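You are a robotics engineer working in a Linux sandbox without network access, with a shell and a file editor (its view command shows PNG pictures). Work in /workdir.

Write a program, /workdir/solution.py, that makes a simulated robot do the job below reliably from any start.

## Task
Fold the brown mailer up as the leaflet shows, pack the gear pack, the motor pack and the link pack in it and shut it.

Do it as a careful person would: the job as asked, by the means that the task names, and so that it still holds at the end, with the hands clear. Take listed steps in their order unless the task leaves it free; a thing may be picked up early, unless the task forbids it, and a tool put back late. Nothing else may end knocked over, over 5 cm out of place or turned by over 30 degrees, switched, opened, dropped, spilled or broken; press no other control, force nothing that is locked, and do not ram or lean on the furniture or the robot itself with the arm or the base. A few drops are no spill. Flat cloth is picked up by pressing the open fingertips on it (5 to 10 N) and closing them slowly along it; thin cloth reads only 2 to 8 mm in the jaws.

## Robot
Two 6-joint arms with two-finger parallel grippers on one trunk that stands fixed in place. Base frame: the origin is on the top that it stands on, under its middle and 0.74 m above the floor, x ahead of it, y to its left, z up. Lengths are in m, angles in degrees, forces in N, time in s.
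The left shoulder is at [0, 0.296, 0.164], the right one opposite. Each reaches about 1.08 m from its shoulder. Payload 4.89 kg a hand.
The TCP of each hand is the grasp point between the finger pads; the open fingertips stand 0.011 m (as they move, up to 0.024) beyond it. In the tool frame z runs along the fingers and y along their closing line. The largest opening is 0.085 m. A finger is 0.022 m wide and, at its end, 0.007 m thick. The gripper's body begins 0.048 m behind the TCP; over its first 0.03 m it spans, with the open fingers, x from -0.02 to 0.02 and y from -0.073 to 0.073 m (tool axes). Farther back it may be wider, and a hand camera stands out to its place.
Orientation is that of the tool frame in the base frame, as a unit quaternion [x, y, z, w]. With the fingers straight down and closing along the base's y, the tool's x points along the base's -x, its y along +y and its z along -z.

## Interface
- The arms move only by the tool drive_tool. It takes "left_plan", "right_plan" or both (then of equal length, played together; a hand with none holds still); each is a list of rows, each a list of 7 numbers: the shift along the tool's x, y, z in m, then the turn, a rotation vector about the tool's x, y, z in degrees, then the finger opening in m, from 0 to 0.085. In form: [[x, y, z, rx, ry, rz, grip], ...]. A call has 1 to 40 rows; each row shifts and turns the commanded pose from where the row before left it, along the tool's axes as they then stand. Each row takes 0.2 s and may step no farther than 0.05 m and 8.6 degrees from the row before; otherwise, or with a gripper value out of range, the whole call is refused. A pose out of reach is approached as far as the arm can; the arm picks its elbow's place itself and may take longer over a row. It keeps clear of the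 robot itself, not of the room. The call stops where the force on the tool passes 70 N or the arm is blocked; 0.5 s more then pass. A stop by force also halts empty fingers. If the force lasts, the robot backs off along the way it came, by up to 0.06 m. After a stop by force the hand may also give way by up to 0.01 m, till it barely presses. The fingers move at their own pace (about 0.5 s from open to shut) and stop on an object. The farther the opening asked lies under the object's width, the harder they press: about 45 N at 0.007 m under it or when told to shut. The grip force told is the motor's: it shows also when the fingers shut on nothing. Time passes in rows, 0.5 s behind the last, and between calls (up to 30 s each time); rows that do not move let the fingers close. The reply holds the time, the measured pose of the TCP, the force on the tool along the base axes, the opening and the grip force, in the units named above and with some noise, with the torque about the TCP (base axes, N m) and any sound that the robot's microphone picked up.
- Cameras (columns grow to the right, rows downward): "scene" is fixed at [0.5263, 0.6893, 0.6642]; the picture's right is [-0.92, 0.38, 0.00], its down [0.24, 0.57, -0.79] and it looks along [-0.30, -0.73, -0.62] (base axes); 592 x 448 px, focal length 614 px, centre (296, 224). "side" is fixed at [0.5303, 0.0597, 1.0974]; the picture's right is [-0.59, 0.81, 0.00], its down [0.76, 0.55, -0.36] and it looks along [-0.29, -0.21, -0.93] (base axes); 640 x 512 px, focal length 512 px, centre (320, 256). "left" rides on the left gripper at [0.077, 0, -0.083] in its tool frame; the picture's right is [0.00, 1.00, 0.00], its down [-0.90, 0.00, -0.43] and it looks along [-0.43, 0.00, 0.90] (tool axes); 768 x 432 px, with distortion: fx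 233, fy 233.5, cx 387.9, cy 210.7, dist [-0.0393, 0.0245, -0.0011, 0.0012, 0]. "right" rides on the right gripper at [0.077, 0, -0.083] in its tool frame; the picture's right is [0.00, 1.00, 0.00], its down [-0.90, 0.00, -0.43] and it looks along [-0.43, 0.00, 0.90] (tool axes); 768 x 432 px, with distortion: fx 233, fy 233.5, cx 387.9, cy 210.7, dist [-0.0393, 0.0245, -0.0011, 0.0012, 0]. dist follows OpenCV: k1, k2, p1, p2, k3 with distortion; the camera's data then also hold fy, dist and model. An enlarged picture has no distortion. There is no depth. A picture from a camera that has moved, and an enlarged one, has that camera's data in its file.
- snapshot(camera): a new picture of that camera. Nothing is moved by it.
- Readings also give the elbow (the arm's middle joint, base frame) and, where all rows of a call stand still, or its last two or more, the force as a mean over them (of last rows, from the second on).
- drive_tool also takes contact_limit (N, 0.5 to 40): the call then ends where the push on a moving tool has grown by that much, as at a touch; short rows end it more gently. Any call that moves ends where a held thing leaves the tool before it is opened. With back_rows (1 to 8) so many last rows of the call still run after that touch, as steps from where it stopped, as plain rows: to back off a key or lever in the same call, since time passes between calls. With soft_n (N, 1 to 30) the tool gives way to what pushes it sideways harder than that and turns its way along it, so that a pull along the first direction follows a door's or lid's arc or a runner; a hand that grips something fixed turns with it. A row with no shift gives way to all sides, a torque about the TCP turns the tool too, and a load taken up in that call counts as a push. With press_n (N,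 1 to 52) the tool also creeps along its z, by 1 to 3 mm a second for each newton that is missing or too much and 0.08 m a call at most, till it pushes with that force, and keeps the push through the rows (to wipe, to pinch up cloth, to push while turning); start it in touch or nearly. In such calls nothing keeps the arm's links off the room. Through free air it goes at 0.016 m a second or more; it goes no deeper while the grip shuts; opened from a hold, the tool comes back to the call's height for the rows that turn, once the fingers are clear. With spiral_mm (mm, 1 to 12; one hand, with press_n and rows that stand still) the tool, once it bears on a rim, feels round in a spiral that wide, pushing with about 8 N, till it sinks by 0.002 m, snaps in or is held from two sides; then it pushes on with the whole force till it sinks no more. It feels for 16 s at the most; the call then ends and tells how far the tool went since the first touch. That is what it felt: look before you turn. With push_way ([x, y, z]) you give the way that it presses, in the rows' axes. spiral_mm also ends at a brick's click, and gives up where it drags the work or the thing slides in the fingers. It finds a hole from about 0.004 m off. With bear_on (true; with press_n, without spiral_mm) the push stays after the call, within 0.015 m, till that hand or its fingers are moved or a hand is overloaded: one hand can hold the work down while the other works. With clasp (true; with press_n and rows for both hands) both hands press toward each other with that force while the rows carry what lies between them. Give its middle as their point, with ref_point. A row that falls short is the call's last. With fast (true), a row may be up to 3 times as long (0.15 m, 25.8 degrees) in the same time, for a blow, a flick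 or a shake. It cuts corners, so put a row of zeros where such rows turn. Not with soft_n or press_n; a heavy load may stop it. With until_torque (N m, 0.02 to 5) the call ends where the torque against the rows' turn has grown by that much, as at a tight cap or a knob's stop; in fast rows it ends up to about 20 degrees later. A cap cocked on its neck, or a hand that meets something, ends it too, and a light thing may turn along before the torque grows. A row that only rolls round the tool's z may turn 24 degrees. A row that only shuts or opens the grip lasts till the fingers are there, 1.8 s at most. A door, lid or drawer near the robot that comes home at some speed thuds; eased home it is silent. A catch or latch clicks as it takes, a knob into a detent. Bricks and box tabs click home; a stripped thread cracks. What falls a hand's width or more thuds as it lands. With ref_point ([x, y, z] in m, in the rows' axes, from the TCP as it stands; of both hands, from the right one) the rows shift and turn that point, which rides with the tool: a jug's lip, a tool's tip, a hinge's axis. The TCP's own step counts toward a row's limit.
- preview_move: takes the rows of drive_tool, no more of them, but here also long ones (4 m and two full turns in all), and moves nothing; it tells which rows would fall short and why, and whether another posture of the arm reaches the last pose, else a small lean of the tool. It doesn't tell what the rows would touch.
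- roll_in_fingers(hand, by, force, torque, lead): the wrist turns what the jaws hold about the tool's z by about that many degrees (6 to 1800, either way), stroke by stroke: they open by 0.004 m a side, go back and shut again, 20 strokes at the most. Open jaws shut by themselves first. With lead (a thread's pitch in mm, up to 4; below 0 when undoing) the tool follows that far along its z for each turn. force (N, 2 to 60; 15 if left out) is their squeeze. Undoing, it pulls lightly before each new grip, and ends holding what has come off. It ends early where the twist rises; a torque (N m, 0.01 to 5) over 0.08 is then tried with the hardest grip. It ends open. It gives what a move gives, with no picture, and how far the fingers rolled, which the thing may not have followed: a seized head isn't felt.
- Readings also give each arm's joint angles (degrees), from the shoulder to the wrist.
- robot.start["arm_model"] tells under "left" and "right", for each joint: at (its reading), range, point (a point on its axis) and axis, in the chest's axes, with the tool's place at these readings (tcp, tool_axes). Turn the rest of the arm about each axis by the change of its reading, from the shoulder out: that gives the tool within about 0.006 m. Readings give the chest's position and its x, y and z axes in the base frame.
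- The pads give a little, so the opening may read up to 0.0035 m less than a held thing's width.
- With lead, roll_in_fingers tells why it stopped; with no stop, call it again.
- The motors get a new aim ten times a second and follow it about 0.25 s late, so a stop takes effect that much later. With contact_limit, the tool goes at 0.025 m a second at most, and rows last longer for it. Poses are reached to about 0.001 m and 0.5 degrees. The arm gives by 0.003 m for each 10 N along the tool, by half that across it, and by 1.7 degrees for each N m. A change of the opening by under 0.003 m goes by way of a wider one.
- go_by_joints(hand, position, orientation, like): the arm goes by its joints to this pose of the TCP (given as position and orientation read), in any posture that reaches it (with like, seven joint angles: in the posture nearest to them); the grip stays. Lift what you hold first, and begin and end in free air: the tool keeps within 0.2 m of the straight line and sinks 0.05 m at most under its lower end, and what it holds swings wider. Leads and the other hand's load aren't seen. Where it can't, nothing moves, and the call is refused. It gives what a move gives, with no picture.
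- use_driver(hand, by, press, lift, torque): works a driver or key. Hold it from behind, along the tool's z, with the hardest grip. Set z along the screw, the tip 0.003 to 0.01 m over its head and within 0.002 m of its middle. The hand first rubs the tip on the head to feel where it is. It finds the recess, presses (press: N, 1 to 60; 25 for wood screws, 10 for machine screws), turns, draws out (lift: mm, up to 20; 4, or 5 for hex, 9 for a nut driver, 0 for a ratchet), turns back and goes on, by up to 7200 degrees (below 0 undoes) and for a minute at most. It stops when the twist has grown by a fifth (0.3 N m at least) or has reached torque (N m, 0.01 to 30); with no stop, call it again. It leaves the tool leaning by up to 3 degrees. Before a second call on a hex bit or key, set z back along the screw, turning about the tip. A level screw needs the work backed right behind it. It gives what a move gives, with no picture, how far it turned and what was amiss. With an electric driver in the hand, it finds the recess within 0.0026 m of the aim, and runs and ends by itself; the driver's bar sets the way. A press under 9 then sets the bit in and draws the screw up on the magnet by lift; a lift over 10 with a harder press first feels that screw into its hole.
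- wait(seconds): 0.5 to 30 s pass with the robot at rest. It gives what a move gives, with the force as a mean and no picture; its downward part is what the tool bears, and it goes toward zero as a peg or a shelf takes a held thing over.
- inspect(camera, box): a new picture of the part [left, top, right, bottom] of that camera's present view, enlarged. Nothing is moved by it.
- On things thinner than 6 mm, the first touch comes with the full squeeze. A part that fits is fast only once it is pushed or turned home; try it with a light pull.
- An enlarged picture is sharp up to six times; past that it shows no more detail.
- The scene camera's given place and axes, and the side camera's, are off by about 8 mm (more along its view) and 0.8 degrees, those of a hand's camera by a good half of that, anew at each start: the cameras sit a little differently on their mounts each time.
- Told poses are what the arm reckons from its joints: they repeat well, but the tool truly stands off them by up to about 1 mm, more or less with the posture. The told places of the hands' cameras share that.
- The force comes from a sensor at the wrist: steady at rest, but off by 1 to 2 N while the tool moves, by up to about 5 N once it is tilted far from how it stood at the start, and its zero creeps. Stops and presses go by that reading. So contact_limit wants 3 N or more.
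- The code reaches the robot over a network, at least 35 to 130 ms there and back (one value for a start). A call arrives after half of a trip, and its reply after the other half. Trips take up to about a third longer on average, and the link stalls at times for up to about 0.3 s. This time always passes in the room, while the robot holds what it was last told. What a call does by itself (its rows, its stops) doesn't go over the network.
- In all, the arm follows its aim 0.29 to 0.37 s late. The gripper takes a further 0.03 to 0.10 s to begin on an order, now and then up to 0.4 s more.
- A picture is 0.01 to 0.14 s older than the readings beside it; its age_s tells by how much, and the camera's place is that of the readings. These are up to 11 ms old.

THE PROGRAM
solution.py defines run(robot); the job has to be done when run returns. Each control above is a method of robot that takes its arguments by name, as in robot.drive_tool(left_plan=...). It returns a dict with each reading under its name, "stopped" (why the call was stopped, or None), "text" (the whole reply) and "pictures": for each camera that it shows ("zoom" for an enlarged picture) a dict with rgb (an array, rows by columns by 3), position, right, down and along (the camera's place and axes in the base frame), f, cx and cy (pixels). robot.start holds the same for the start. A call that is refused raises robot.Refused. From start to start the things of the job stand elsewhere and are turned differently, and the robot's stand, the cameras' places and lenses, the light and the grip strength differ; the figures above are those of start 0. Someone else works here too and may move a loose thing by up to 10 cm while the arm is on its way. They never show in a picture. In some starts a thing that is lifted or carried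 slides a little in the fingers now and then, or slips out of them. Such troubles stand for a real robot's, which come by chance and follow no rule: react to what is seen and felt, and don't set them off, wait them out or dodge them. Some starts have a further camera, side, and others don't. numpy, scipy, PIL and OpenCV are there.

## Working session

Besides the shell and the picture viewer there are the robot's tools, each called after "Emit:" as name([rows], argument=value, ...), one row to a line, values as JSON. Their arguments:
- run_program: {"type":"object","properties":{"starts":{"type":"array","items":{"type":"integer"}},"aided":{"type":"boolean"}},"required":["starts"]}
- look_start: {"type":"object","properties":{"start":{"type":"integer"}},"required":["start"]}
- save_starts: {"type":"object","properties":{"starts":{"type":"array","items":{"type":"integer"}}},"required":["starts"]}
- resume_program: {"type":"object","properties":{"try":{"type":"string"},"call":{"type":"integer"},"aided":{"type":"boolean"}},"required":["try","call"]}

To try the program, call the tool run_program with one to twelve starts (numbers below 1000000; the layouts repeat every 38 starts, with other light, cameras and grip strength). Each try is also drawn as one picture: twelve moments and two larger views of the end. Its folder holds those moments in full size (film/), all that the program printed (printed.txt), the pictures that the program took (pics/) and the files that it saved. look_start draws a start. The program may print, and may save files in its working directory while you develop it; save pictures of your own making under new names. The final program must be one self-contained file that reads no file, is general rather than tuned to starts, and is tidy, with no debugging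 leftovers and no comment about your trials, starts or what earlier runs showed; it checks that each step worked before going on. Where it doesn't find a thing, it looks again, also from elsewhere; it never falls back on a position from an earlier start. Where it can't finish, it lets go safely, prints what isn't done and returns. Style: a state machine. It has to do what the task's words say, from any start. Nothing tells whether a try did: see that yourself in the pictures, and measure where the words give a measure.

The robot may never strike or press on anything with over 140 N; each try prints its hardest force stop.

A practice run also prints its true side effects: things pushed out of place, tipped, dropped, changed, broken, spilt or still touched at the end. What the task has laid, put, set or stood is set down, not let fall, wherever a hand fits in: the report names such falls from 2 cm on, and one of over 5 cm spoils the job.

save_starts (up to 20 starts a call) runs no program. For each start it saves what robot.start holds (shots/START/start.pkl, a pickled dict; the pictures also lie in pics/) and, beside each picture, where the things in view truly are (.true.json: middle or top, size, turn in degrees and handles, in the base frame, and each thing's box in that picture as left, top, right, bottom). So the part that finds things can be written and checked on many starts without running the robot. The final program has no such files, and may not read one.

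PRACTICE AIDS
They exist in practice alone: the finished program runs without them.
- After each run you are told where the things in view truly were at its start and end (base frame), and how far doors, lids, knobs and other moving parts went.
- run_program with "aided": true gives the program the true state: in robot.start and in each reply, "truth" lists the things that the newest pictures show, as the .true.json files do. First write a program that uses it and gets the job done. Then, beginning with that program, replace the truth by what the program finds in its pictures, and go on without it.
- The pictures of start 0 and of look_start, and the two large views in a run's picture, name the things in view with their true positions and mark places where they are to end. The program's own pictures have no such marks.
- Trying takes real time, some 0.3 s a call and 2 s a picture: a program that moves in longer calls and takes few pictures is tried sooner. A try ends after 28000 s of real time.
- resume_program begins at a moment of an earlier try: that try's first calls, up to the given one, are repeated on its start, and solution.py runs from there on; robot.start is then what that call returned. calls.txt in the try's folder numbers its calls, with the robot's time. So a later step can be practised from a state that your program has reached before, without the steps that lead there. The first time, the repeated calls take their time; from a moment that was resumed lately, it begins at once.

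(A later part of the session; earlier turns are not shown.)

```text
truly, parts that move: brown mailer left front ear turns from 90 (shut) to 0 (open) degrees: -0 at the start, -75.7 to 149.9 on the way, 89.6 at the end; brown mailer front wall turns from 90 (shut) to 0 (open) degrees: 0 at the start, 0 to 160.6 on the way, 90.8 at the end; brown mailer left outer wall turns from 90 (shut) to 0 (open) degrees: 0 at the start, -0.1 to 90.4 on the way, 89.6 at the end; brown mailer left wall top turns from 90 (shut) to 0 (open) degrees: 0 at the start, 0 to 93.1 on the way, 92.1 at the end; brown mailer right front ear turns from 90 (shut) to 0 (open) degrees: -0 at the start, -75.7 to 150.2 on the way, 89.6 at the end; brown mailer left inner wall turns from 90 (shut) to 0 (open) degrees: 0 at the start, 0 to 109.7 on the way, 87.3 at the end; brown mailer right inner wall turns from 90 (shut) to 0 (open) degrees: 0 at the start, -0.9 to 120.4 on the way, 90.3 at the end; brown mailer right wall top turns from 90 (shut) to 0 (open) degrees: 0 at the start, 0 to 90.5 on the way, 89.1 at the end
The mailer is folded, packed and shut.

start 500: the program ran to its end; ended at 612 s after 310 calls; force stops 0; side effects: none; picture: runs/058_start500/film.png
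truly, at the start (base frame, m): brown mailer middle [0.34, -0.075, 0.002], turned 85.0 degrees; gear pack middle [0.234, -0.441, 0.008], turned -88.0 degrees; brown mailer inside top [0.336, -0.074, 0.003], turned 85.0 degrees; motor pack middle [0.138, 0.247, 0.009], turned -72.0 degrees; link pack middle [0.317, 0.303, 0.008], turned 161.0 degrees; brown mailer left front ear middle [0.43, -0.218, 0.002], turned to -0.0 degrees (shut 90.0, open 0.0); brown mailer left inner wall middle [0.32, -0.298, 0.002], turned to 0.0 degrees (shut 90.0, open 0.0); brown mailer left wall top middle [0.324, -0.259, 0.002], turned to 0.0 degrees (shut 90.0, open 0.0); brown mailer right front ear middle [0.454, 0.051, 0.002], turned to -0.0 degrees (shut 90.0, open 0.0); brown mailer right inner wall middle [0.361, 0.149, 0.002], turned to 0.0 degrees (shut 90.0, open 0.0); brown mailer front wall middle [0.443, -0.084, 0.002], turned to 0.0 degrees (shut 90.0, open 0.0); brown mailer left outer wall middle [0.328, -0.219, 0.002], turned to 0.0 degrees (shut 90.0, open 0.0)
truly, at the end (base frame, m): brown mailer middle [0.326, 0.002, 0.002], turned -88.0 degrees; gear pack middle [0.332, -0.05, 0.011], turned 1.0 degrees; brown mailer inside top [0.33, 0.003, 0.003], turned -88.0 degrees; motor pack middle [0.33, 0.06, 0.012], turned 1.0 degrees; link pack middle [0.329, 0.004, 0.011], turned -178.0 degrees; brown mailer left wall top middle [0.323, 0.108, 0.074], turned to 92.5 degrees (shut 90.0, open 0.0); brown mailer right wall top middle [0.33, -0.103, 0.075], turned to 87.6 degrees (shut 90.0, open 0.0); brown mailer left lid wing middle [0.325, 0.098, 0.046], turned to 92.4 degrees (shut 90.0, open 0.0); brown mailer right lid wing middle [0.331, -0.094, 0.046],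 turned to 90.3 degrees (shut 90.0, open 0.0); brown mailer left outer wall middle [0.323, 0.111, 0.038], turned to 89.6 degrees (shut 90.0, open 0.0); brown mailer right front ear middle [0.294, -0.104, 0.036], turned to 89.6 degrees (shut 90.0, open 0.0); brown mailer right outer wall middle [0.33, -0.106, 0.038], turned to 89.6 degrees (shut 90.0, open 0.0); brown mailer left front ear middle [0.287, 0.106, 0.036], turned to 89.6 degrees (shut 90.0, open 0.0); brown mailer left inner wall middle [0.323, 0.104, 0.038], turned to 86.9 degrees (shut 90.0, open 0.0); brown mailer right inner wall middle [0.33, -0.099, 0.039], turned to 91.9 degrees (shut 90.0, open 0.0); brown mailer left back ear middle [0.36, 0.109, 0.037], turned to 89.6 degrees (shut 90.0, open 0.0)
truly, parts that move: brown mailer left front ear turns from 90 (shut) to 0 (open) degrees: -0 at the start, -76.1 to 150.9 on the way, 89.6 at the end; brown mailer left inner wall turns from 90 (shut) to 0 (open) degrees: 0 at the start, -0.7 to 109.5 on the way, 86.9 at the end; brown mailer left wall top turns from 90 (shut) to 0 (open) degrees: 0 at the start, 0 to 92.8 on the way, 92.5 at the end; brown mailer right front ear turns from 90 (shut) to 0 (open) degrees: -0 at the start, -76.1 to 150 on the way, 89.6 at the end; brown mailer right inner wall turns from 90 (shut) to 0 (open) degrees: 0 at the start, -0.8 to 120.5 on the way, 91.9 at the end; brown mailer front wall turns from 90 (shut) to 0 (open) degrees: 0 at the start, 0 to 160.8 on the way, 90.8 at the end; brown mailer left outer wall turns from 90 (shut) to 0 (open) degrees: 0 at the start, -0.1 to 90.4 on the way, 89.6 at the end; brown mailer right wall top turns from 90 (shut) to 0 (open) degrees: 0 at the start, 0 to 88.7 on the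 way, 87.6 at the end
The mailer is folded, packed and shut.

start 503: the program ran to its end; ended at 629 s after 317 calls; force stops 0; side effects: none; picture: runs/058_start503/film.png
truly, at the start (base frame, m): brown mailer middle [0.301, -0.032, 0.002], turned 122.0 degrees; gear pack middle [0.301, -0.471, 0.008], turned 171.0 degrees; brown mailer inside top [0.298, -0.034, 0.003], turned 122.0 degrees; motor pack middle [0.195, 0.327, 0.009], turned 160.0 degrees; link pack middle [0.382, 0.259, 0.008], turned -19.0 degrees; brown mailer left front ear middle [0.459, -0.092, 0.002], turned to -0.0 degrees (shut 90.0, open 0.0); brown mailer left inner wall middle [0.421, -0.221, 0.002], turned to 0.0 degrees (shut 90.0, open 0.0); brown mailer left wall top middle [0.4, -0.188, 0.002], turned to 0.0 degrees (shut 90.0, open 0.0); brown mailer left outer wall middle [0.378, -0.154, 0.002], turned to 0.0 degrees (shut 90.0, open 0.0); brown mailer front wall middle [0.388, 0.023, 0.002], turned to 0.0 degrees (shut 90.0, open 0.0); brown mailer right front ear middle [0.315, 0.137, 0.002], turned to -0.0 degrees (shut 90.0, open 0.0)
truly, at the end (base frame, m): brown mailer middle [0.327, -0.002, 0.002], turned -88.0 degrees; gear pack middle [0.334, -0.054, 0.011], turned -178.0 degrees; brown mailer inside top [0.331, -0.002, 0.003], turned -88.0 degrees; motor pack middle [0.33, 0.057, 0.012], turned -179.0 degrees; link pack middle [0.334, 0.003, 0.011], turned 3.0 degrees; brown mailer right wall top middle [0.33, -0.107, 0.075], turned to 88.8 degrees (shut 90.0, open 0.0); brown mailer left wall top middle [0.324, 0.103, 0.074], turned to 91.7 degrees (shut 90.0, open 0.0); brown mailer right lid wing middle [0.331, -0.098, 0.047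], turned to 92.5 degrees (shut 90.0, open 0.0); brown mailer left lid wing middle [0.325, 0.094, 0.047], turned to 91.3 degrees (shut 90.0, open 0.0); brown mailer right front ear middle [0.294, -0.108, 0.037], turned to 89.6 degrees (shut 90.0, open 0.0); brown mailer right outer wall middle [0.33, -0.111, 0.038], turned to 89.6 degrees (shut 90.0, open 0.0); brown mailer left outer wall middle [0.324, 0.106, 0.038], turned to 89.6 degrees (shut 90.0, open 0.0); brown mailer right inner wall middle [0.33, -0.103, 0.039], turned to 90.7 degrees (shut 90.0, open 0.0); brown mailer left front ear middle [0.288, 0.102, 0.037], turned to 89.6 degrees (shut 90.0, open 0.0); brown mailer left inner wall middle [0.324, 0.099, 0.038], turned to 87.7 degrees (shut 90.0, open 0.0); brown mailer left back ear middle [0.36, 0.104, 0.037], turned to 89.6 degrees (shut 90.0, open 0.0)
truly, parts that move: brown mailer left front ear turns from 90 (shut) to 0 (open) degrees: -0 at the start, -76.5 to 150.1 on the way, 89.6 at the end; brown mailer left inner wall turns from 90 (shut) to 0 (open) degrees: 0 at the start, -1 to 111.1 on the way, 87.7 at the end; brown mailer left wall top turns from 90 (shut) to 0 (open) degrees: 0 at the start, 0 to 92.9 on the way, 91.7 at the end; brown mailer left outer wall turns from 90 (shut) to 0 (open) degrees: 0 at the start, -0.1 to 90.4 on the way, 89.6 at the end; brown mailer front wall turns from 90 (shut) to 0 (open) degrees: 0 at the start, 0 to 160.9 on the way, 90.3 at the end; brown mailer right front ear turns from 90 (shut) to 0 (open) degrees: -0 at the start, -76.5 to 150.3 on the way, 89.6 at the end; brown mailer left back ear turns from 90 (shut) to 0 (open) degrees: 0 at the start, -78.2 to 147.4 on the way, 89.6 at the end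; brown mailer left lid wing turns from 90 (shut) to 0 (open) degrees: 0 at the start, 0 to 158.2 on the way, 91.3 at the end
The mailer is folded, packed and shut.

start 507: the program ran to its end; ended at 590 s after 304 calls; force stops 0; side effects: none; picture: runs/058_start507/film.png
truly, at the start (base frame, m): brown mailer middle [0.275, -0.032, 0.002], turned 109.0 degrees; gear pack middle [0.305, -0.382, 0.008], turned 16.0 degrees; brown mailer inside top [0.272, -0.033, 0.003], turned 109.0 degrees; motor pack middle [0.335, 0.234, 0.009], turned -129.0 degrees; link pack middle [0.249, 0.383, 0.008], turned 22.0 degrees; brown mailer left front ear middle [0.416, -0.126, 0.002], turned to -0.0 degrees (shut 90.0, open 0.0); brown mailer left inner wall middle [0.349, -0.243, 0.002], turned to 0.0 degrees (shut 90.0, open 0.0); brown mailer left wall top middle [0.336, -0.206, 0.002], turned to 0.0 degrees (shut 90.0, open 0.0); brown mailer left outer wall middle [0.323, -0.169, 0.002], turned to 0.0 degrees (shut 90.0, open 0.0); brown mailer right front ear middle [0.327, 0.129, 0.002], turned to -0.0 degrees (shut 90.0, open 0.0); brown mailer front wall middle [0.373, 0.002, 0.002], turned to 0.0 degrees (shut 90.0, open 0.0); brown mailer left back ear middle [0.224, -0.193, 0.002], turned to 0.0 degrees (shut 90.0, open 0.0)
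truly, at the end (base frame, m): brown mailer middle [0.325, -0.003, 0.002], turned -89.0 degrees; gear pack middle [0.329, -0.057, 0.011], turned 1.0 degrees; brown mailer inside top [0.329, -0.003, 0.003], turned -89.0 degrees; motor pack middle [0.327, 0.057, 0.012], turned 0.0 degrees; link pack middle [0.327, 0.001, 0.011], turned 1.0 degrees; brown mailer right wall top middle [0.327, -0.108, 0.075], turned to 88.3 degrees (shut 90.0, open 0.0); brown mailer left wall top middle [0.322, 0.102, 0.074], turned to 91.2 degrees (shut 90.0, open 0.0); brown mailer right lid wing middle [0.328, -0.1, 0.046], turned to 90.9 degrees (shut 90.0, open 0.0); brown mailer left lid wing middle [0.324, 0.093, 0.046], turned to 92.0 degrees (shut 90.0, open 0.0); brown mailer right outer wall middle [0.327, -0.112, 0.038], turned to 89.6 degrees (shut 90.0, open 0.0); brown mailer right front ear middle [0.291, -0.109, 0.036], turned to 89.6 degrees (shut 90.0, open 0.0); brown mailer left outer wall middle [0.322, 0.105, 0.038], turned to 89.6 degrees (shut 90.0, open 0.0); brown mailer right inner wall middle [0.327, -0.105, 0.039], turned to 91.1 degrees (shut 90.0, open 0.0); brown mailer left front ear middle [0.286, 0.101, 0.036], turned to 89.6 degrees (shut 90.0, open 0.0); brown mailer left inner wall middle [0.322, 0.098, 0.038], turned to 88.2 degrees (shut 90.0, open 0.0); brown mailer left back ear middle [0.359, 0.103, 0.037], turned to 89.6 degrees (shut 90.0, open 0.0)
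truly, parts that move: brown mailer left front ear turns from 90 (shut) to 0 (open) degrees: -0 at the start, -77 to 150.1 on the way, 89.6 at the end; brown mailer left inner wall turns from 90 (shut) to 0 (open) degrees: 0 at the start, -0.8 to 108.8 on the way, 88.2 at the end; brown mailer left wall top turns from 90 (shut) to 0 (open) degrees: 0 at the start, 0 to 92.1 on the way, 91.2 at the end; brown mailer left outer wall turns from 90 (shut) to 0 (open) degrees: 0 at the start, -0.1 to 90.4 on the way, 89.6 at the end; brown mailer right front ear turns from 90 (shut) to 0 (open) degrees: -0 at the start, -77 to 149.9 on the way, 89.6 at the end; brown mailer front wall turns from 90 (shut) to 0 (open) degrees: 0 at the start, 0 to 161 on the way, 90.6 at the end; brown mailer left back ear turns from 90 (shut) to 0 (open) degrees: 0 at the start, -77.5 to 147.3 on the way, 89.6 at the end; brown mailer right wall top turns from 90 (shut) to 0 (open) degrees: 0 at the start, 0 to 89.2 on the way, 88.3 at the end
The mailer is folded, packed and shut.

start 512: the program ran to its end; ended at 639 s after 326 calls; force stops 0; side effects: none; picture: runs/058_start512/film.png
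truly, at the start (base frame, m): brown mailer middle [0.287, -0.113, 0.002], turned 110.0 degrees; gear pack middle [0.329, -0.514, 0.008], turned 113.0 degrees; brown mailer inside top [0.283, -0.114, 0.003], turned 110.0 degrees; motor pack middle [0.326, 0.222, 0.009], turned -99.0 degrees; link pack middle [0.133, 0.29, 0.008], turned 80.0 degrees; brown mailer left inner wall middle [0.363, -0.324, 0.002], turned to 0.0 degrees (shut 90.0, open 0.0); brown mailer left wall top middle [0.35, -0.287, 0.002], turned to 0.0 degrees (shut 90.0, open 0.0); brown mailer left front ear middle [0.429, -0.205, 0.002], turned to -0.0 degrees (shut 90.0, open 0.0); brown mailer left outer wall middle [0.336, -0.249, 0.002], turned to 0.0 degrees (shut 90.0, open 0.0); brown mailer right front ear middle [0.337, 0.049, 0.002], turned to -0.0 degrees (shut 90.0, open 0.0); brown mailer left back ear middle [0.237, -0.274, 0.002], turned to 0.0 degrees (shut 90.0, open 0.0); brown mailer front wall middle [0.384, -0.078, 0.002], turned to 0.0 degrees (shut 90.0, open 0.0)
truly, at the end (base frame, m): brown mailer middle [0.33, 0.002, 0.002], turned -89.0 degrees; gear pack middle [0.336, -0.05, 0.011], turned -179.0 degrees; brown mailer inside top [0.334, 0.002, 0.003], turned -89.0 degrees; motor pack middle [0.334, 0.063, 0.012], turned 1.0 degrees; link pack middle [0.335, 0.005, 0.011], turned -179.0 degrees; brown mailer right wall top middle [0.332, -0.104, 0.075], turned to 88.6 degrees (shut 90.0, open 0.0); brown mailer left wall top middle [0.327, 0.107, 0.074], turned to 92.4 degrees (shut 90.0, open 0.0); brown mailer right lid wing middle [0.334, -0.094, 0.045], turned to 92.2 degrees (shut 90.0, open 0.0); brown mailer left lid wing middle [0.329, 0.098, 0.045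], turned to 91.7 degrees (shut 90.0, open 0.0); brown mailer right front ear middle [0.296, -0.104, 0.037], turned to 89.6 degrees (shut 90.0, open 0.0); brown mailer right outer wall middle [0.332, -0.107, 0.038], turned to 89.6 degrees (shut 90.0, open 0.0); brown mailer left outer wall middle [0.327, 0.11, 0.038], turned to 89.6 degrees (shut 90.0, open 0.0); brown mailer left front ear middle [0.291, 0.106, 0.037], turned to 89.6 degrees (shut 90.0, open 0.0); brown mailer right inner wall middle [0.332, -0.1, 0.039], turned to 90.8 degrees (shut 90.0, open 0.0); brown mailer left inner wall middle [0.328, 0.103, 0.038], turned to 87.0 degrees (shut 90.0, open 0.0); brown mailer left back ear middle [0.364, 0.108, 0.037], turned to 89.6 degrees (shut 90.0, open 0.0)
truly, parts that move: brown mailer left inner wall turns from 90 (shut) to 0 (open) degrees: 0 at the start, -0.1 to 110.1 on the way, 87 at the end; brown mailer left wall top turns from 90 (shut) to 0 (open) degrees: 0 at the start, 0 to 92.7 on the way, 92.4 at the end; brown mailer left front ear turns from 90 (shut) to 0 (open) degrees: -0 at the start, -75.8 to 149.7 on the way, 89.6 at the end; brown mailer left outer wall turns from 90 (shut) to 0 (open) degrees: 0 at the start, -0.1 to 90.4 on the way, 89.6 at the end; brown mailer right front ear turns from 90 (shut) to 0 (open) degrees: -0 at the start, -75.8 to 149.7 on the way, 89.6 at the end; brown mailer left back ear turns from 90 (shut) to 0 (open) degrees: 0 at the start, -78.2 to 146.9 on the way, 89.6 at the end; brown mailer front wall turns from 90 (shut) to 0 (open) degrees: 0 at the start, 0 to 160.7 on the way, 90.2 at the end; brown mailer back wall turns from 90 (shut) to 0 (open) degrees: -0 at the start, -0 to 161.4 on the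 way, 90.1 at the end
The mailer is folded, packed and shut.

start 514: the program ran to its end; ended at 640 s after 316 calls; force stops 0; side effects: none; picture: runs/058_start514/film.png
truly, at the start (base frame, m): brown mailer middle [0.273, -0.086, 0.002], turned 77.0 degrees; gear pack middle [0.299, -0.476, 0.008], turned -171.0 degrees; brown mailer inside top [0.269, -0.085, 0.003], turned 77.0 degrees; motor pack middle [0.185, 0.3, 0.009], turned -160.0 degrees; link pack middle [0.353, 0.281, 0.008], turned 175.0 degrees; brown mailer right front ear middle [0.402, 0.023, 0.002], turned to -0.0 degrees (shut 90.0, open 0.0); brown mailer right inner wall middle [0.322, 0.133, 0.002], turned to 0.0 degrees (shut 90.0, open 0.0); brown mailer left front ear middle [0.342, -0.24, 0.002], turned to -0.0 degrees (shut 90.0, open 0.0); brown mailer right wall top middle [0.314, 0.095, 0.002], turned to 0.0 degrees (shut 90.0, open 0.0); brown mailer right outer wall middle [0.305, 0.056, 0.002], turned to -0.0 degrees (shut 90.0, open 0.0); brown mailer front wall middle [0.373, -0.108, 0.002], turned to 0.0 degrees (shut 90.0, open 0.0)
truly, at the end (base frame, m): brown mailer middle [0.331, 0.001, 0.002], turned -90.0 degrees; gear pack middle [0.335, -0.052, 0.011], turned -180.0 degrees; brown mailer inside top [0.335, 0.001, 0.003], turned -90.0 degrees; motor pack middle [0.334, 0.058, 0.012], turned -180.0 degrees; link pack middle [0.335, 0.003, 0.011], turned -179.0 degrees; brown mailer left wall top middle [0.33, 0.106, 0.074], turned to 92.4 degrees (shut 90.0, open 0.0); brown mailer right wall top middle [0.331, -0.105, 0.075], turned to 89.5 degrees (shut 90.0, open 0.0); brown mailer left lid wing middle [0.332, 0.097,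 0.046], turned to 91.5 degrees (shut 90.0, open 0.0); brown mailer right lid wing middle [0.333, -0.096, 0.046], turned to 90.7 degrees (shut 90.0, open 0.0); brown mailer left outer wall middle [0.33, 0.109, 0.038], turned to 89.6 degrees (shut 90.0, open 0.0); brown mailer left front ear middle [0.294, 0.105, 0.036], turned to 89.6 degrees (shut 90.0, open 0.0); brown mailer right outer wall middle [0.331, -0.108, 0.038], turned to 89.6 degrees (shut 90.0, open 0.0); brown mailer right front ear middle [0.295, -0.105, 0.036], turned to 89.6 degrees (shut 90.0, open 0.0); brown mailer left inner wall middle [0.33, 0.102, 0.038], turned to 87.1 degrees (shut 90.0, open 0.0); brown mailer right inner wall middle [0.331, -0.101, 0.039], turned to 89.9 degrees (shut 90.0, open 0.0); brown mailer left back ear middle [0.367, 0.106, 0.037], turned to 89.6 degrees (shut 90.0, open 0.0)
truly, parts that move: brown mailer right front ear turns from 90 (shut) to 0 (open) degrees: -0 at the start, -76.9 to 150.1 on the way, 89.6 at the end; brown mailer right inner wall turns from 90 (shut) to 0 (open) degrees: 0 at the start, -0.8 to 120 on the way, 89.9 at the end; brown mailer left front ear turns from 90 (shut) to 0 (open) degrees: -0 at the start, -76.9 to 150.2 on the way, 89.6 at the end; brown mailer right wall top turns from 90 (shut) to 0 (open) degrees: 0 at the start, 0 to 90.5 on the way, 89.5 at the end; brown mailer right outer wall turns from 90 (shut) to 0 (open) degrees: -0 at the start, -0.1 to 90.3 on the way, 89.6 at the end; brown mailer front wall turns from 90 (shut) to 0 (open) degrees: 0 at the start, 0 to 161 on the way, 90.6 at the end; brown mailer left outer wall turns from 90 (shut) to 0 (open) degrees: 0 at the start, -0.1 to 90.4 on the way, 89.6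 at the end; brown mailer left wall top turns from 90 (shut) to 0 (open) degrees: 0 at the start, 0 to 92.7 on the way, 92.4 at the end
The mailer is folded, packed and shut.

start 516: the program ran to its end; ended at 666 s after 339 calls; force stops 0; side effects: none; picture: runs/058_start516/film.png
truly, at the start (base frame, m): brown mailer middle [0.266, 0.051, 0.002], turned 103.0 degrees; gear pack middle [0.278, -0.314, 0.008], turned 86.0 degrees; brown mailer inside top [0.262, 0.05, 0.003], turned 103.0 degrees; motor pack middle [0.339, 0.41, 0.009], turned 13.0 degrees; link pack middle [0.19, 0.406, 0.008], turned -94.0 degrees; brown mailer left front ear middle [0.396, -0.057, 0.002], turned to -0.0 degrees (shut 90.0, open 0.0); brown mailer front wall middle [0.366, 0.075, 0.002], turned to 0.0 degrees (shut 90.0, open 0.0); brown mailer left outer wall middle [0.299, -0.09, 0.002], turned to 0.0 degrees (shut 90.0, open 0.0); brown mailer left wall top middle [0.309, -0.129, 0.002], turned to 0.0 degrees (shut 90.0, open 0.0); brown mailer left inner wall middle [0.318, -0.167, 0.002], turned to 0.0 degrees (shut 90.0, open 0.0); brown mailer right front ear middle [0.334, 0.206, 0.002], turned to -0.0 degrees (shut 90.0, open 0.0)
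truly, at the end (base frame, m): brown mailer middle [0.324, -0.005, 0.002], turned -90.0 degrees; gear pack middle [0.329, -0.058, 0.011], turned 180.0 degrees; brown mailer inside top [0.328, -0.005, 0.003], turned -90.0 degrees; motor pack middle [0.332, 0.055, 0.012], turned 179.0 degrees; link pack middle [0.329, 0.0, 0.011], turned 179.0 degrees; brown mailer right wall top middle [0.325, -0.11, 0.075], turned to 87.0 degrees (shut 90.0, open 0.0); brown mailer left wall top middle [0.324, 0.1, 0.074], turned to 91.3 degrees (shut 90.0, open 0.0); brown mailer right lid wing middle [0.327, -0.102, 0.045], turned to 90.1 degrees (shut 90.0, open 0.0); brown mailer right outer wall middle [0.325, -0.113, 0.038], turned to 89.6 degrees (shut 90.0, open 0.0); brown mailer right front ear middle [0.289, -0.11, 0.036], turned to 89.6 degrees (shut 90.0, open 0.0); brown mailer left lid wing middle [0.326, 0.09, 0.045], turned to 93.7 degrees (shut 90.0, open 0.0); brown mailer right inner wall middle [0.325, -0.106, 0.039], turned to 92.4 degrees (shut 90.0, open 0.0); brown mailer left outer wall middle [0.324, 0.104, 0.038], turned to 89.6 degrees (shut 90.0, open 0.0); brown mailer left front ear middle [0.288, 0.1, 0.036], turned to 89.6 degrees (shut 90.0, open 0.0); brown mailer left inner wall middle [0.324, 0.096, 0.038], turned to 88.2 degrees (shut 90.0, open 0.0); brown mailer right back ear middle [0.361, -0.11, 0.037], turned to 89.6 degrees (shut 90.0, open 0.0)
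truly, parts that move: brown mailer left front ear turns from 90 (shut) to 0 (open) degrees: -0 at the start, -76 to 149.5 on the way, 89.6 at the end; brown mailer front wall turns from 90 (shut) to 0 (open) degrees: 0 at the start, 0 to 160.7 on the way, 90.6 at the end; brown mailer left outer wall turns from 90 (shut) to 0 (open) degrees: 0 at the start, -0.1 to 90.4 on the way, 89.6 at the end; brown mailer left wall top turns from 90 (shut) to 0 (open) degrees: 0 at the start, 0 to 92.3 on the way, 91.3 at the end; brown mailer left inner wall turns from 90 (shut) to 0 (open) degrees: 0 at the start, -0.7 to 109.2 on the way, 88.2 at the end; brown mailer right front ear turns from 90 (shut) to 0 (open) degrees: -0 at the start, -76 to 147.9 on the way, 89.6 at the end; brown mailer right outer wall turns from 90 (shut) to 0 (open) degrees: -0 at the start, -0.1 to 90.4 on the way, 89.6 at the end; brown mailer right wall top turns from 90 (shut) to 0 (open) degrees: 0 at the start, 0 to 88.1 on the way, 87 at the end
Trouble with raising the front wall: the fingers did not close on the gear pack
The mailer is folded, packed and shut.

start 520: the program ran to its end; ended at 612 s after 317 calls; force stops 0; side effects: none; picture: runs/058_start520/film.png
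truly, at the start (base frame, m): brown mailer middle [0.299, 0.046, 0.002], turned 81.0 degrees; gear pack middle [0.272, -0.313, 0.008], turned -145.0 degrees; brown mailer inside top [0.295, 0.047, 0.003], turned 81.0 degrees; motor pack middle [0.241, 0.388, 0.009], turned 155.0 degrees; link pack middle [0.021, 0.273, 0.008], turned 134.0 degrees; brown mailer front wall middle [0.4, 0.03, 0.002], turned to 0.0 degrees (shut 90.0, open 0.0); brown mailer left front ear middle [0.378, -0.103, 0.002], turned to -0.0 degrees (shut 90.0, open 0.0); brown mailer right front ear middle [0.42, 0.164, 0.002], turned to -0.0 degrees (shut 90.0, open 0.0); brown mailer left outer wall middle [0.276, -0.097, 0.002], turned to 0.0 degrees (shut 90.0, open 0.0); brown mailer right outer wall middle [0.321, 0.19, 0.002], turned to -0.0 degrees (shut 90.0, open 0.0); brown mailer left wall top middle [0.27, -0.136, 0.002], turned to 0.0 degrees (shut 90.0, open 0.0); brown mailer right wall top middle [0.328, 0.229, 0.002], turned to 0.0 degrees (shut 90.0, open 0.0); brown mailer left inner wall middle [0.264, -0.175, 0.002], turned to 0.0 degrees (shut 90.0, open 0.0); brown mailer back wall middle [0.197, 0.062, 0.002], turned to -0.0 degrees (shut 90.0, open 0.0); brown mailer right inner wall middle [0.334, 0.268, 0.002], turned to 0.0 degrees (shut 90.0, open 0.0); brown mailer left back ear middle [0.178, -0.071, 0.002], turned to 0.0 degrees (shut 90.0, open 0.0)
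truly, at the end (base frame, m): brown mailer middle [0.331, 0.003, 0.002], turned -89.0 degrees; gear pack middle [0.333, -0.049, 0.011], turned 0.0 degrees; brown mailer inside top [0.335, 0.003, 0.003], turned -89.0 degrees; motor pack middle [0.334, 0.061, 0.012], turned 180.0 degrees; link pack middle [0.334, 0.007, 0.011], turned -179.0 degrees; brown mailer left wall top middle [0.329, 0.108, 0.074], turned to 91.3 degrees (shut 90.0, open 0.0); brown mailer right wall top middle [0.332, -0.102, 0.075], turned to 88.6 degrees (shut 90.0, open 0.0); brown mailer left lid wing middle [0.331, 0.099, 0.046], turned to 92.2 degrees (shut 90.0, open 0.0); brown mailer right lid wing middle [0.334, -0.094, 0.046], turned to 90.8 degrees (shut 90.0, open 0.0); brown mailer left outer wall middle [0.329, 0.112, 0.038], turned to 89.6 degrees (shut 90.0, open 0.0); brown mailer right outer wall middle [0.333, -0.105, 0.038], turned to 89.6 degrees (shut 90.0, open 0.0); brown mailer left front ear middle [0.294, 0.108, 0.036], turned to 89.6 degrees (shut 90.0, open 0.0); brown mailer right front ear middle [0.297, -0.103, 0.036], turned to 89.6 degrees (shut 90.0, open 0.0); brown mailer left inner wall middle [0.329, 0.104, 0.038], turned to 88.2 degrees (shut 90.0, open 0.0); brown mailer right inner wall middle [0.332, -0.098, 0.039], turned to 90.8 degrees (shut 90.0, open 0.0); brown mailer left back ear middle [0.366, 0.109, 0.037], turned to 89.6 degrees (shut 90.0, open 0.0)
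truly, parts that move: brown mailer front wall turns from 90 (shut) to 0 (open) degrees: 0 at the start, 0 to 160.6 on the way, 90.7 at the end; brown mailer left front ear turns from 90 (shut) to 0 (open) degrees: -0 at the start, -75.7 to 150.4 on the way, 89.6 at the end; brown mailer right front ear turns from 90 (shut) to 0 (open) degrees: -0 at the start, -75.7 to 150.9 on the way, 89.6 at the end; brown mailer left outer wall turns from 90 (shut) to 0 (open) degrees: 0 at the start, -0.1 to 90.3 on the way, 89.6 at the end; brown mailer right outer wall turns from 90 (shut) to 0 (open) degrees: -0 at the start, -0.1 to 90.4 on the way, 89.6 at the end; brown mailer left wall top turns from 90 (shut) to 0 (open) degrees: 0 at the start, 0 to 92.2 on the way, 91.3 at the end; brown mailer right wall top turns from 90 (shut) to 0 (open) degrees: 0 at the start, 0 to 89.5 on the way, 88.6 at the end; brown mailer left inner wall turns from 90 (shut) to 0 (open) degrees: 0 at the start, -0.5 to 109.1 on the way, 88.2 at the end
The mailer is folded, packed and shut.

start 522: the program ran to its end; ended at 648 s after 324 calls; force stops 0; side effects: none; picture: runs/058_start522/film.png
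truly, at the start (base frame, m): brown mailer middle [0.317, -0.053, 0.002], turned 95.0 degrees; gear pack middle [0.238, -0.429, 0.008], turned 64.0 degrees; brown mailer inside top [0.313, -0.053, 0.003], turned 95.0 degrees; motor pack middle [0.075, 0.229, 0.009], turned -67.0 degrees; link pack middle [0.277, 0.267, 0.008], turned 107.0 degrees; brown mailer left front ear middle [0.43, -0.178, 0.002], turned to -0.0 degrees (shut 90.0, open 0.0); brown mailer left inner wall middle [0.337, -0.276, 0.002], turned to 0.0 degrees (shut 90.0, open 0.0); brown mailer right front ear middle [0.407, 0.091, 0.002], turned to -0.0 degrees (shut 90.0, open 0.0); brown mailer left wall top middle [0.333, -0.237, 0.002], turned to 0.0 degrees (shut 90.0, open 0.0); brown mailer left outer wall middle [0.33, -0.197, 0.002], turned to 0.0 degrees (shut 90.0, open 0.0); brown mailer front wall middle [0.42, -0.044, 0.002], turned to 0.0 degrees (shut 90.0, open 0.0); brown mailer right inner wall middle [0.298, 0.171, 0.002], turned to 0.0 degrees (shut 90.0, open 0.0); brown mailer right wall top middle [0.301, 0.132, 0.002], turned to 0.0 degrees (shut 90.0, open 0.0); brown mailer right outer wall middle [0.305, 0.092, 0.002], turned to -0.0 degrees (shut 90.0, open 0.0); brown mailer left back ear middle [0.228, -0.196, 0.002], turned to 0.0 degrees (shut 90.0, open 0.0)
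truly, at the end (base frame, m): brown mailer middle [0.315, -0.004, 0.002], turned -88.0 degrees; gear pack middle [0.321, -0.065, 0.011], turned -178.0 degrees; brown mailer inside top [0.319, -0.004, 0.003], turned -88.0 degrees; motor pack middle [0.317, 0.052, 0.012], turned 3.0 degrees; link pack middle [0.321, -0.001, 0.011], turned -176.0 degrees; brown mailer right wall top middle [0.319, -0.109, 0.075], turned to 89.6 degrees (shut 90.0, open 0.0); brown mailer left wall top middle [0.311, 0.101, 0.074], turned to 94.2 degrees (shut 90.0, open 0.0); brown mailer right lid wing middle [0.318, -0.1, 0.047], turned to 92.0 degrees (shut 90.0, open 0.0); brown mailer left lid wing middle [0.311, 0.092, 0.047], turned to 91.5 degrees (shut 90.0, open 0.0); brown mailer right front ear middle [0.283, -0.111, 0.037], turned to 89.6 degrees (shut 90.0, open 0.0); brown mailer left outer wall middle [0.31, 0.104, 0.038], turned to 89.7 degrees (shut 90.0, open 0.0); brown mailer right outer wall middle [0.319, -0.113, 0.038], turned to 89.6 degrees (shut 90.0, open 0.0); brown mailer left front ear middle [0.274, 0.099, 0.037], turned to 89.6 degrees (shut 90.0, open 0.0); brown mailer right inner wall middle [0.319, -0.105, 0.039], turned to 89.8 degrees (shut 90.0, open 0.0); brown mailer left inner wall middle [0.311, 0.097, 0.038], turned to 85.2 degrees (shut 90.0, open 0.0); brown mailer left back ear middle [0.346, 0.102, 0.036], turned to 89.6 degrees (shut 90.0, open 0.0)
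truly, parts that move: brown mailer left front ear turns from 90 (shut) to 0 (open) degrees: -0 at the start, -77 to 151.6 on the way, 89.6 at the end; brown mailer left inner wall turns from 90 (shut) to 0 (open) degrees: 0 at the start, -0.7 to 107.7 on the way, 85.2 at the end; brown mailer right front ear turns from 90 (shut) to 0 (open) degrees: -0 at the start, -77 to 149.6 on the way, 89.6 at the end; brown mailer left wall top turns from 90 (shut) to 0 (open) degrees: 0 at the start, 0 to 98.2 on the way, 94.2 at the end; brown mailer left outer wall turns from 90 (shut) to 0 (open) degrees: 0 at the start, -0.1 to 90.4 on the way, 89.7 at the end; brown mailer front wall turns from 90 (shut) to 0 (open) degrees: 0 at the start, 0 to 161 on the way, 89.3 at the end; brown mailer right inner wall turns from 90 (shut) to 0 (open) degrees: 0 at the start, -0.1 to 119.5 on the way, 89.8 at the end; brown mailer right wall top turns from 90 (shut) to 0 (open) degrees: 0 at the start, 0 to 90.9 on the way, 89.6 at the end
Trouble with packing the gear pack: stopped in row 5 (right hand): the held thing left the tool; the commanded pose is now the measured one
The mailer is folded, packed and shut.

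start 529: the program ran to its end; ended at 914 s after 517 calls; force stops 0; side effects: none; picture: runs/058_start529/film.png
truly, at the start (base frame, m): brown mailer middle [0.307, -0.095, 0.002], turned 83.0 degrees; gear pack middle [0.283, -0.442, 0.008], turned 39.0 degrees; brown mailer inside top [0.303, -0.095, 0.003], turned 83.0 degrees; motor pack middle [0.191, 0.168, 0.009], turned 121.0 degrees; link pack middle [0.11, 0.293, 0.008], turned 146.0 degrees; brown mailer left front ear middle [0.391, -0.242, 0.002], turned to -0.0 degrees (shut 90.0, open 0.0); brown mailer left inner wall middle [0.278, -0.318, 0.002], turned to 0.0 degrees (shut 90.0, open 0.0); brown mailer left wall top middle [0.283, -0.279, 0.002], turned to 0.0 degrees (shut 90.0, open 0.0); brown mailer left outer wall middle [0.288, -0.239, 0.002], turned to 0.0 degrees (shut 90.0, open 0.0); brown mailer right front ear middle [0.425, 0.026, 0.002], turned to -0.0 degrees (shut 90.0, open 0.0); brown mailer front wall middle [0.409, -0.108, 0.002], turned to 0.0 degrees (shut 90.0, open 0.0); brown mailer right inner wall middle [0.336, 0.127, 0.002], turned to 0.0 degrees (shut 90.0, open 0.0); brown mailer right wall top middle [0.331, 0.088, 0.002], turned to 0.0 degrees (shut 90.0, open 0.0); brown mailer right outer wall middle [0.325, 0.049, 0.002], turned to -0.0 degrees (shut 90.0, open 0.0); brown mailer left back ear middle [0.189, -0.216, 0.002], turned to 0.0 degrees (shut 90.0, open 0.0)
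truly, at the end (base frame, m): brown mailer middle [0.331, -0.009, 0.002], turned -81.0 degrees; gear pack middle [0.283, -0.442, 0.008], turned 39.0 degrees; brown mailer inside top [0.334, -0.008, 0.003], turned -81.0 degrees; motor pack middle [0.401, 0.4, 0.009], turned -1.0 degrees; link pack middle [0.11, 0.293, 0.008], turned 146.0 degrees; brown mailer right wall top middle [0.346, -0.113, 0.074], turned to 91.4 degrees (shut 90.0, open 0.0); brown mailer left lid wing middle [0.436, 0.133, 0.114], turned to -0.8 degrees (shut 90.0, open 0.0); brown mailer right lid wing middle [0.473, -0.114, 0.114], turned to -0.1 degrees (shut 90.0, open 0.0); brown mailer lid middle [0.454, 0.009, 0.114], turned to -47.7 degrees (shut 90.0, open 0.0); brown mailer right inner wall middle [0.346, -0.109, 0.038], turned to 88.1 degrees (shut 90.0, open 0.0); brown mailer right outer wall middle [0.347, -0.116, 0.038], turned to 89.6 degrees (shut 90.0, open 0.0); brown mailer right front ear middle [0.311, -0.118, 0.036], turned to 89.6 degrees (shut 90.0, open 0.0); brown mailer right back ear middle [0.385, -0.107, 0.039], turned to 89.6 degrees (shut 90.0, open 0.0); brown mailer tuck flap middle [0.531, 0.021, 0.172], turned to -0.7 degrees (shut 90.0, open 0.0); brown mailer left inner wall middle [0.298, 0.207, 0.033], turned to 14.6 degrees (shut 90.0, open 0.0); brown mailer front wall middle [0.265, -0.019, 0.038], turned to 91.0 degrees (shut 90.0, open 0.0)
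truly, parts that move: brown mailer left front ear turns from 90 (shut) to 0 (open) degrees: -0 at the start, -76 to 151.3 on the way, 82.4 at the end; brown mailer left inner wall turns from 90 (shut) to 0 (open) degrees: 0 at the start, -0.5 to 40.5 on the way, 14.6 at the end; brown mailer left wall top turns from 90 (shut) to 0 (open) degrees: 0 at the start, 0 to 19.1 on the way, 3.9 at the end; brown mailer left outer wall turns from 90 (shut) to 0 (open) degrees: 0 at the start, -0.1 to 90.5 on the way, 9.7 at the end; brown mailer right front ear turns from 90 (shut) to 0 (open) degrees: -0 at the start, -76 to 150.4 on the way, 89.6 at the end; brown mailer front wall turns from 90 (shut) to 0 (open) degrees: 0 at the start, 0 to 160.7 on the way, 91 at the end; brown mailer right inner wall turns from 90 (shut) to 0 (open) degrees: 0 at the start, -0.4 to 119.2 on the way, 88.1 at the end; brown mailer right wall top turns from 90 (shut) to 0 (open) degrees: 0 at the start, 0 to 94.6 on the way, 91.4 at the end
Trouble with rolling the left inner wall over: the tabs did not click home
Trouble with rolling the left inner wall over: the tabs did not click home
Trouble with rolling the left inner wall over: the tabs did not click home
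Trouble with rolling the left inner wall over: the tabs did not click home
Trouble with rolling the left inner wall over: the tabs did not click home
Trouble with rolling the left inner wall over: the tabs did not click home
Not done: rolling the left inner wall over, packing the gear pack, packing the motor pack, packing the link pack, raising the lid, folding the right wing in, folding the left wing in, tucking the lid in
```

```bash
cd /workdir; sed -n 260,380p dev/parts/d_fold.py; ls runs/058_start529/pics | grep png | tr '\n' ' '; cat dev/aid.py | head -60; ls dev/e*.py | tail -5
```

```text
            entry = [shifted(stroke[0], z * Z) for z in (55, 0)]
        rig.travel({hand: entry[0]}, 110)
        rig.move(hand, entry[1], speed=150)
        rig.move(hand, *stroke, speed=70, flow=True, rest=self.SETTING_ROWS)
        rig.move(hand, *stroke[:10:-1], shifted(stroke[11], box.R @ (side * 15, -15 * (end > 0), 70)), flow=True)

    @staticmethod
    def strip_point(side, outer, fold, reach):
        """A point on the inner wall, `reach` from its crease, at these angles of the strip."""
        run = [(DEPTH, outer), (6.7, outer + fold / 4), (reach, outer + fold), (1.5, outer + fold - 90)]
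        return vec(side * (HALF_LENGTH + sum(length * cos(a) for length, a in run)), 0,
                   1.5 + sum(length * sin(a) for length, a in run))

    def crease_flap(self, hand, edge, inward, pin):
        """Bend the last panel of a strip up a little. The one before it is pinned, or the strip would buckle."""
        rig, box = self.rig, self.box
        rig.travel({hand: box.pose(edge - 15 * inward + 40 * Z, -inward)}, 110)
        self.hold_down(other(hand), box.pose(pin, inward, 60, 11 * inward[:2], edge=inward), 35, 110)
        held, rim = self.rub_up(hand, edge, inward, -inward, 3)
        if not held:
            self.pry(hand, rim, inward, FLANK[hand] * np.cross(inward, Z))
            rig.travel({hand: box.pose(edge - 25 * inward + 25 * Z, -inward)}, 70)
        self.let_go(other(hand), 110)

    def raise_side(self, side):
        """Bring the outer wall upright by a push low on the inner one, and let it come half way back."""
        rig, box, hand, inward = self.rig, self.box, self.hand(side), -side * X

        def at(outer, fold, reach, tilt):
            return box.pose(self.strip_point(side, outer, fold, reach), -inward, 0, (side * tilt, 0), edge=inward)

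        rig.move(hand, *self.scoop(vec(side * 186, 0, 0), inward, -inward, 40), at(0, 72, 50, 40), at(0, 74, 37, 38),
                 speed=60)
        rig.move(hand, *[at(a, 72, 37, 38 - a / 3.5) for a in np.linspace(8, 86, 9)], speed=70, flow=True, rest=10)
        rig.move(hand, at(75, 62, 37, 14), at(58, 46, 37, 18), at(40, 28, 37, 22), at(30, 20, 37, 24), flow=True)

    def roll_strokes(self, side):
        """One finger wipes the inner wall over while the other backs the outer; they go down; they close.

        An inner wall that already hangs over is no lever, so then the outer one is lifted from below.
        """
        box, inward = self.box, -side * X

        def pushing(outer, fold, reach, tilt, grip=52):
            point = self.strip_point(side, outer, fold, reach) + 7 * vec(side * cos(tilt), 0, -sin(tilt))
            point += (0, 22, 7 * sin(max(outer + fold + tilt - 180, 0)))
            return box.pose(point, -Y, grip, (side * tilt, 0), jaw=inward)

        def backing(outer, radius, tilt, grip=52):
            skin = 2 + (self.eyes.angles['outer', -side] == LATCHED)
            out, up = radius * cos(outer) + skin * sin(outer), radius * sin(outer) - skin * cos(outer)
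            return box.pose((side * (HALF_LENGTH + out), 22, up), -Y, grip, (side * tilt, 0), jaw=-inward)

        if self.eyes.angles['ridge', side] + self.eyes.angles['inner', side] < 62:
            lift = [pushing(32, 22, 42, 36), pushing(45, 34, 41, 40), pushing(58, 52, 41, 42), pushing(68, 72, 41, 42)]
        else:
            lift = [backing(16, 112, 40), backing(30, 62, 42), backing(45, 54, 42), backing(60, 52, 42)]
        return (lift + [backing(74, 52, 40), backing(82, 52, 32), backing(90, 52, 24)],
                [backing(90, 44, 14, 48), backing(90, 33, 0, 40), backing(90, 24, 0, 34), backing(90, 16, 0, 28)],
                [backing(90, 16, 0, grip) for grip in (23, 18, 13)])

    def roll_side(self, side):
        rig, box, hand = self.rig, self.box, self.hand(side)
        wipe, descent, squeeze = self.roll_strokes(side)
        rig.travel({hand: box.pose((side * 240, 22, 66), side * X, 0, (side * 24, 0))}, 170)
        rig.move(hand, wipe[0], turn=110, fast=True)
        rig.move(hand, *wipe[1:], speed=70, flow=True)
        rig.move(hand, *descent, speed=40)
        rig.move(hand, *squeeze, box.pose((side * 105, 22, 16), -Y, 3), rest=2)
        if rig.pose(hand).grip > 18:
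            raise Trouble('the inner wall does not come down')
        rig.move(hand, box.pose((side * 104, 22, 16), -Y, 14), rest=1)
        rig.move(hand, box.pose((side * 104, 22, 35), -Y, 14, (0, -18)),
                 box.pose((side * 104, 22, 38), -Y, 14, (0, -35)), flow=True)

    def unroll_side(self, side):
        """Back out of a wall that has not latched. Lifted straight up, the fingers would take the mailer along."""
        hand, way = self.hand(side), list(chain(*self.roll_strokes(side)))
        nearest = np.argmin([distance(pose, self.rig.pose(hand)) for pose in way])
        self.rig.move(hand, *way[nearest::-1], speed=40, flow=True)

    def seat_side(self, side):
        """Keep the rolled wall between the fingers and press its tabs home with the edge of the palm."""
        rig, hand = self.rig, self.hand(side)
        rig.move(hand, rig.aim[hand]._replace(grip=3), rest=2)
        rig.take_stock(hand)
        astride = shifted(rig.aim[hand], self.box.R @ (0.8 * side, 0, 0))
        for grip in (9, 8, 9.5, 7):
            rig.move(hand, astride._replace(grip=grip), shifted(astride, -9 * Z)._replace(grip=grip), speed=30)
            for force, squeeze in ((25, 0), (50, 0), (50, 1.5), (50, 5)):
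                rig.aim[hand] = rig.aim[hand]._replace(grip=grip - squeeze)
                rig.press(hand, force)
                if rig.clicks and force > 25:
                    return
            rig.move(hand, astride._replace(grip=13), astride, speed=30)
        raise Trouble('the tabs did not click home')

    def hold_ears(self, side):
        """Press on the two ears of a side and draw them together: that sets front and back upright."""
        rig, hand = self.rig, self.hand(side)

        def at(y, height, grip):
            return self.box.pose((side * 107, y, height), side * X, grip)

        rig.travel({hand: at(5, 100, 85)}, 150)
        rig.move(hand, at(5, 80, 85))
        rig.move(hand, *[at(5 - 0.7 * k, 71 - 0.7 * k, 85 - 4 * k) for k in range(7)], speed=15)
        rig.press(hand, 18)

    def hold_ridge(self, side):
        self.hold_down(self.hand(side), self.box.pose((side * 105, 0, 76), side * X, 60), 16)

    def leave_side(self, side):
        hand = self.hand(side)
        self.rig.take_stock(hand)
        aim = self.rig.aim[hand]
        self.rig.move(hand, shifted(aim, 6 * Z)._replace(grip=15), shifted(aim, 12 * Z)._replace(grip=26), speed=20)
        self.let_go(hand, 170)


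000_left.png 000_right.png 000_scene.png 000_side.png 004_left.png 005_right.png 007_left.png 008_right.png 011_left.png 012_right.png 015_left.png 029_left.png 032_left.png 033_right.png 038_right.png 060_left.png 061_right.png 070_left.png 091_left.png 092_right.png 112_left.png 113_right.png 132_left.png 133_right.png 160_left.png 161_right.png 189_left.png 190_right.png 215_left.png 216_right.png 272_left.png 273_right.png 329_left.png 330_right.png 385_left.png 386_right.png 395_left.png 396_right.png 451_left.png 452_right.png 506_left.png 507_right.png 516_left.png 517_right.png np.set_printoptions(precision=1,suppress=True,linewidth=220)
class Spy:
    """dev wrapper: keeps truth, logs every call"""
    def __init__(s,robot,log=True):
        s.r=robot; s.start=robot.start; s.Refused=robot.Refused; s.T={}; s.log=log; s.n=0; s.shown={}; s.note(robot.start); s.after=None
    def note(s,r):
        for t in r.get('truth') or []: s.T[t['name'].replace('brown mailer ','')]=t
        return r
    def frame(s,n='brown mailer'):
        m=s.T[n]; return Frame(m['centre'][0]*1000,m['centre'][1]*1000,m['yaw'])
    def state(s):
        out=[]
        for n,t in s.T.items():
            if 'now' in t:
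                if abs(t['now']-s.shown.get(n,0))>0.7: s.shown[n]=t['now']; out.append(''.join(w[0] for w in n.split()).upper()+f"={t['now']:.0f}")
            elif 'tilt' in t and n.endswith(('mailer','pack')):
                k=(*[round(c*1000) for c in t['centre']],round(t['yaw']),t['tilt'])
                if k!=s.shown.get(n): s.shown[n]=k; out.append(n[:5]+str(k).replace(' ',''))
        return ' '.join(out)
    def drive_tool(s,**k):
        r=s.note(s.r.drive_tool(**k)); s.n+=1
        if s.log:
            import sys
            f=sys._getframe(1)
            while f.f_code.co_name in('_send','drive','move','travel','press'): f=f.f_back
            B=s.frame() if 'brown mailer' in s.T else Frame(0,0,0); txt=''
            for h in HANDS:
                if h+'_plan' in k:
                    P=Pose(np.array(r[h+'_position'])*1000,Rotation.from_quat(r[h+'_orientation']).as_matrix(),r[h+'_width']*1000)
                    txt+=f" {h[0].upper()}({','.join('%.1f'%v for v in B.tip(P))}) F({','.join('%.0f'%v for v in np.array(r[h+'_ft_force'])@B.R)}) w{P.grip:.0f}"
            st=r['stopped'] or ''; st='TOUCH' if 'as much as' in st else st[:90]
            snd=' '.join(l for l in r['text'].split('\n') if re.search('click|thud|sound|hear|crack',l))[-100:]
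            print(f"{s.n} {r['t']:.0f}s {f.f_code.co_name}{txt} {st} {snd} | {s.state()}")
        if s.after: s.after()
        return r
    def __getattr__(s,n):
        def f(**k):
            s.n+=1; return s.note(getattr(s.r,n)(**k))
        return f
def quiet(): print(' '*2600)
import pickle,base64,zlib
def tname(k):
    if k in('lid','tuck'): return {'lid':'lid','tuck':'tuck flap'}[k]
    if k[0]=='wall': return ('back' if k[1]>0 else 'front')+' wall'
    return ('right ' if k[1]>0 else 'left ')+{'outer':'outer wall','ridge':'wall top','inner':'inner wall','wing':'lid wing','ear':('back' if k[-1]>0 else 'front')+' ear'}[k[0]]
def fr(f): return f and (float(f.origin[0]),float(f.origin[1]),float(f.yaw))
def eyes_state(e): return dict(cams={n:([float(x) for x in c.white],[float(x) for x in c.mount]) for n,c in e.cameras.items()},box=fr(e.box),edge=float(e.edge),angles={k:float(v) for k,v in e.angles.items()},packs={k:fr(v) for k,v in e.packs.items()})
def set_eyes(e,d):
    for n,(w,m) in d['cams'].items(): e.cameras[n].white=np.array(w); e.cameras[n].mount=np.array(m)
    e.box=d['box'] and Frame(*d['box']); e.edge=d['edge']; e.angles=dict(d['angles']); e.packs={k:v and Frame(*v) for k,v in d['packs'].items()}
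class Halt(BaseException): pass
def dev_run(robot,memo=None,until=None,on_state=None,spy=None,save=True,prep=None):
    spy=spy or Spy(robot); job=Job(spy); e=job.eyes; LOG={'states':[],'looks':[],'watch':[]}
    def dump():
        if save: pickle.dump(LOG,open('log.pkl','wb'))
    look,watch=e.look,e.watch
    def look2(*names):
        v=look(*names)
        for n in names: LOG['looks'].append((n,tuple(job.rig.pose(n)) if n in HANDS else None,{k:{a:b for a,b in t.items() if a in('centre','yaw','tilt','now')} for k,t in spy.T.items()},eyes_state(e)))
        return v
dev/e7.py
dev/e8.py
dev/e_full.py
dev/ed.py
dev/ends.py
```

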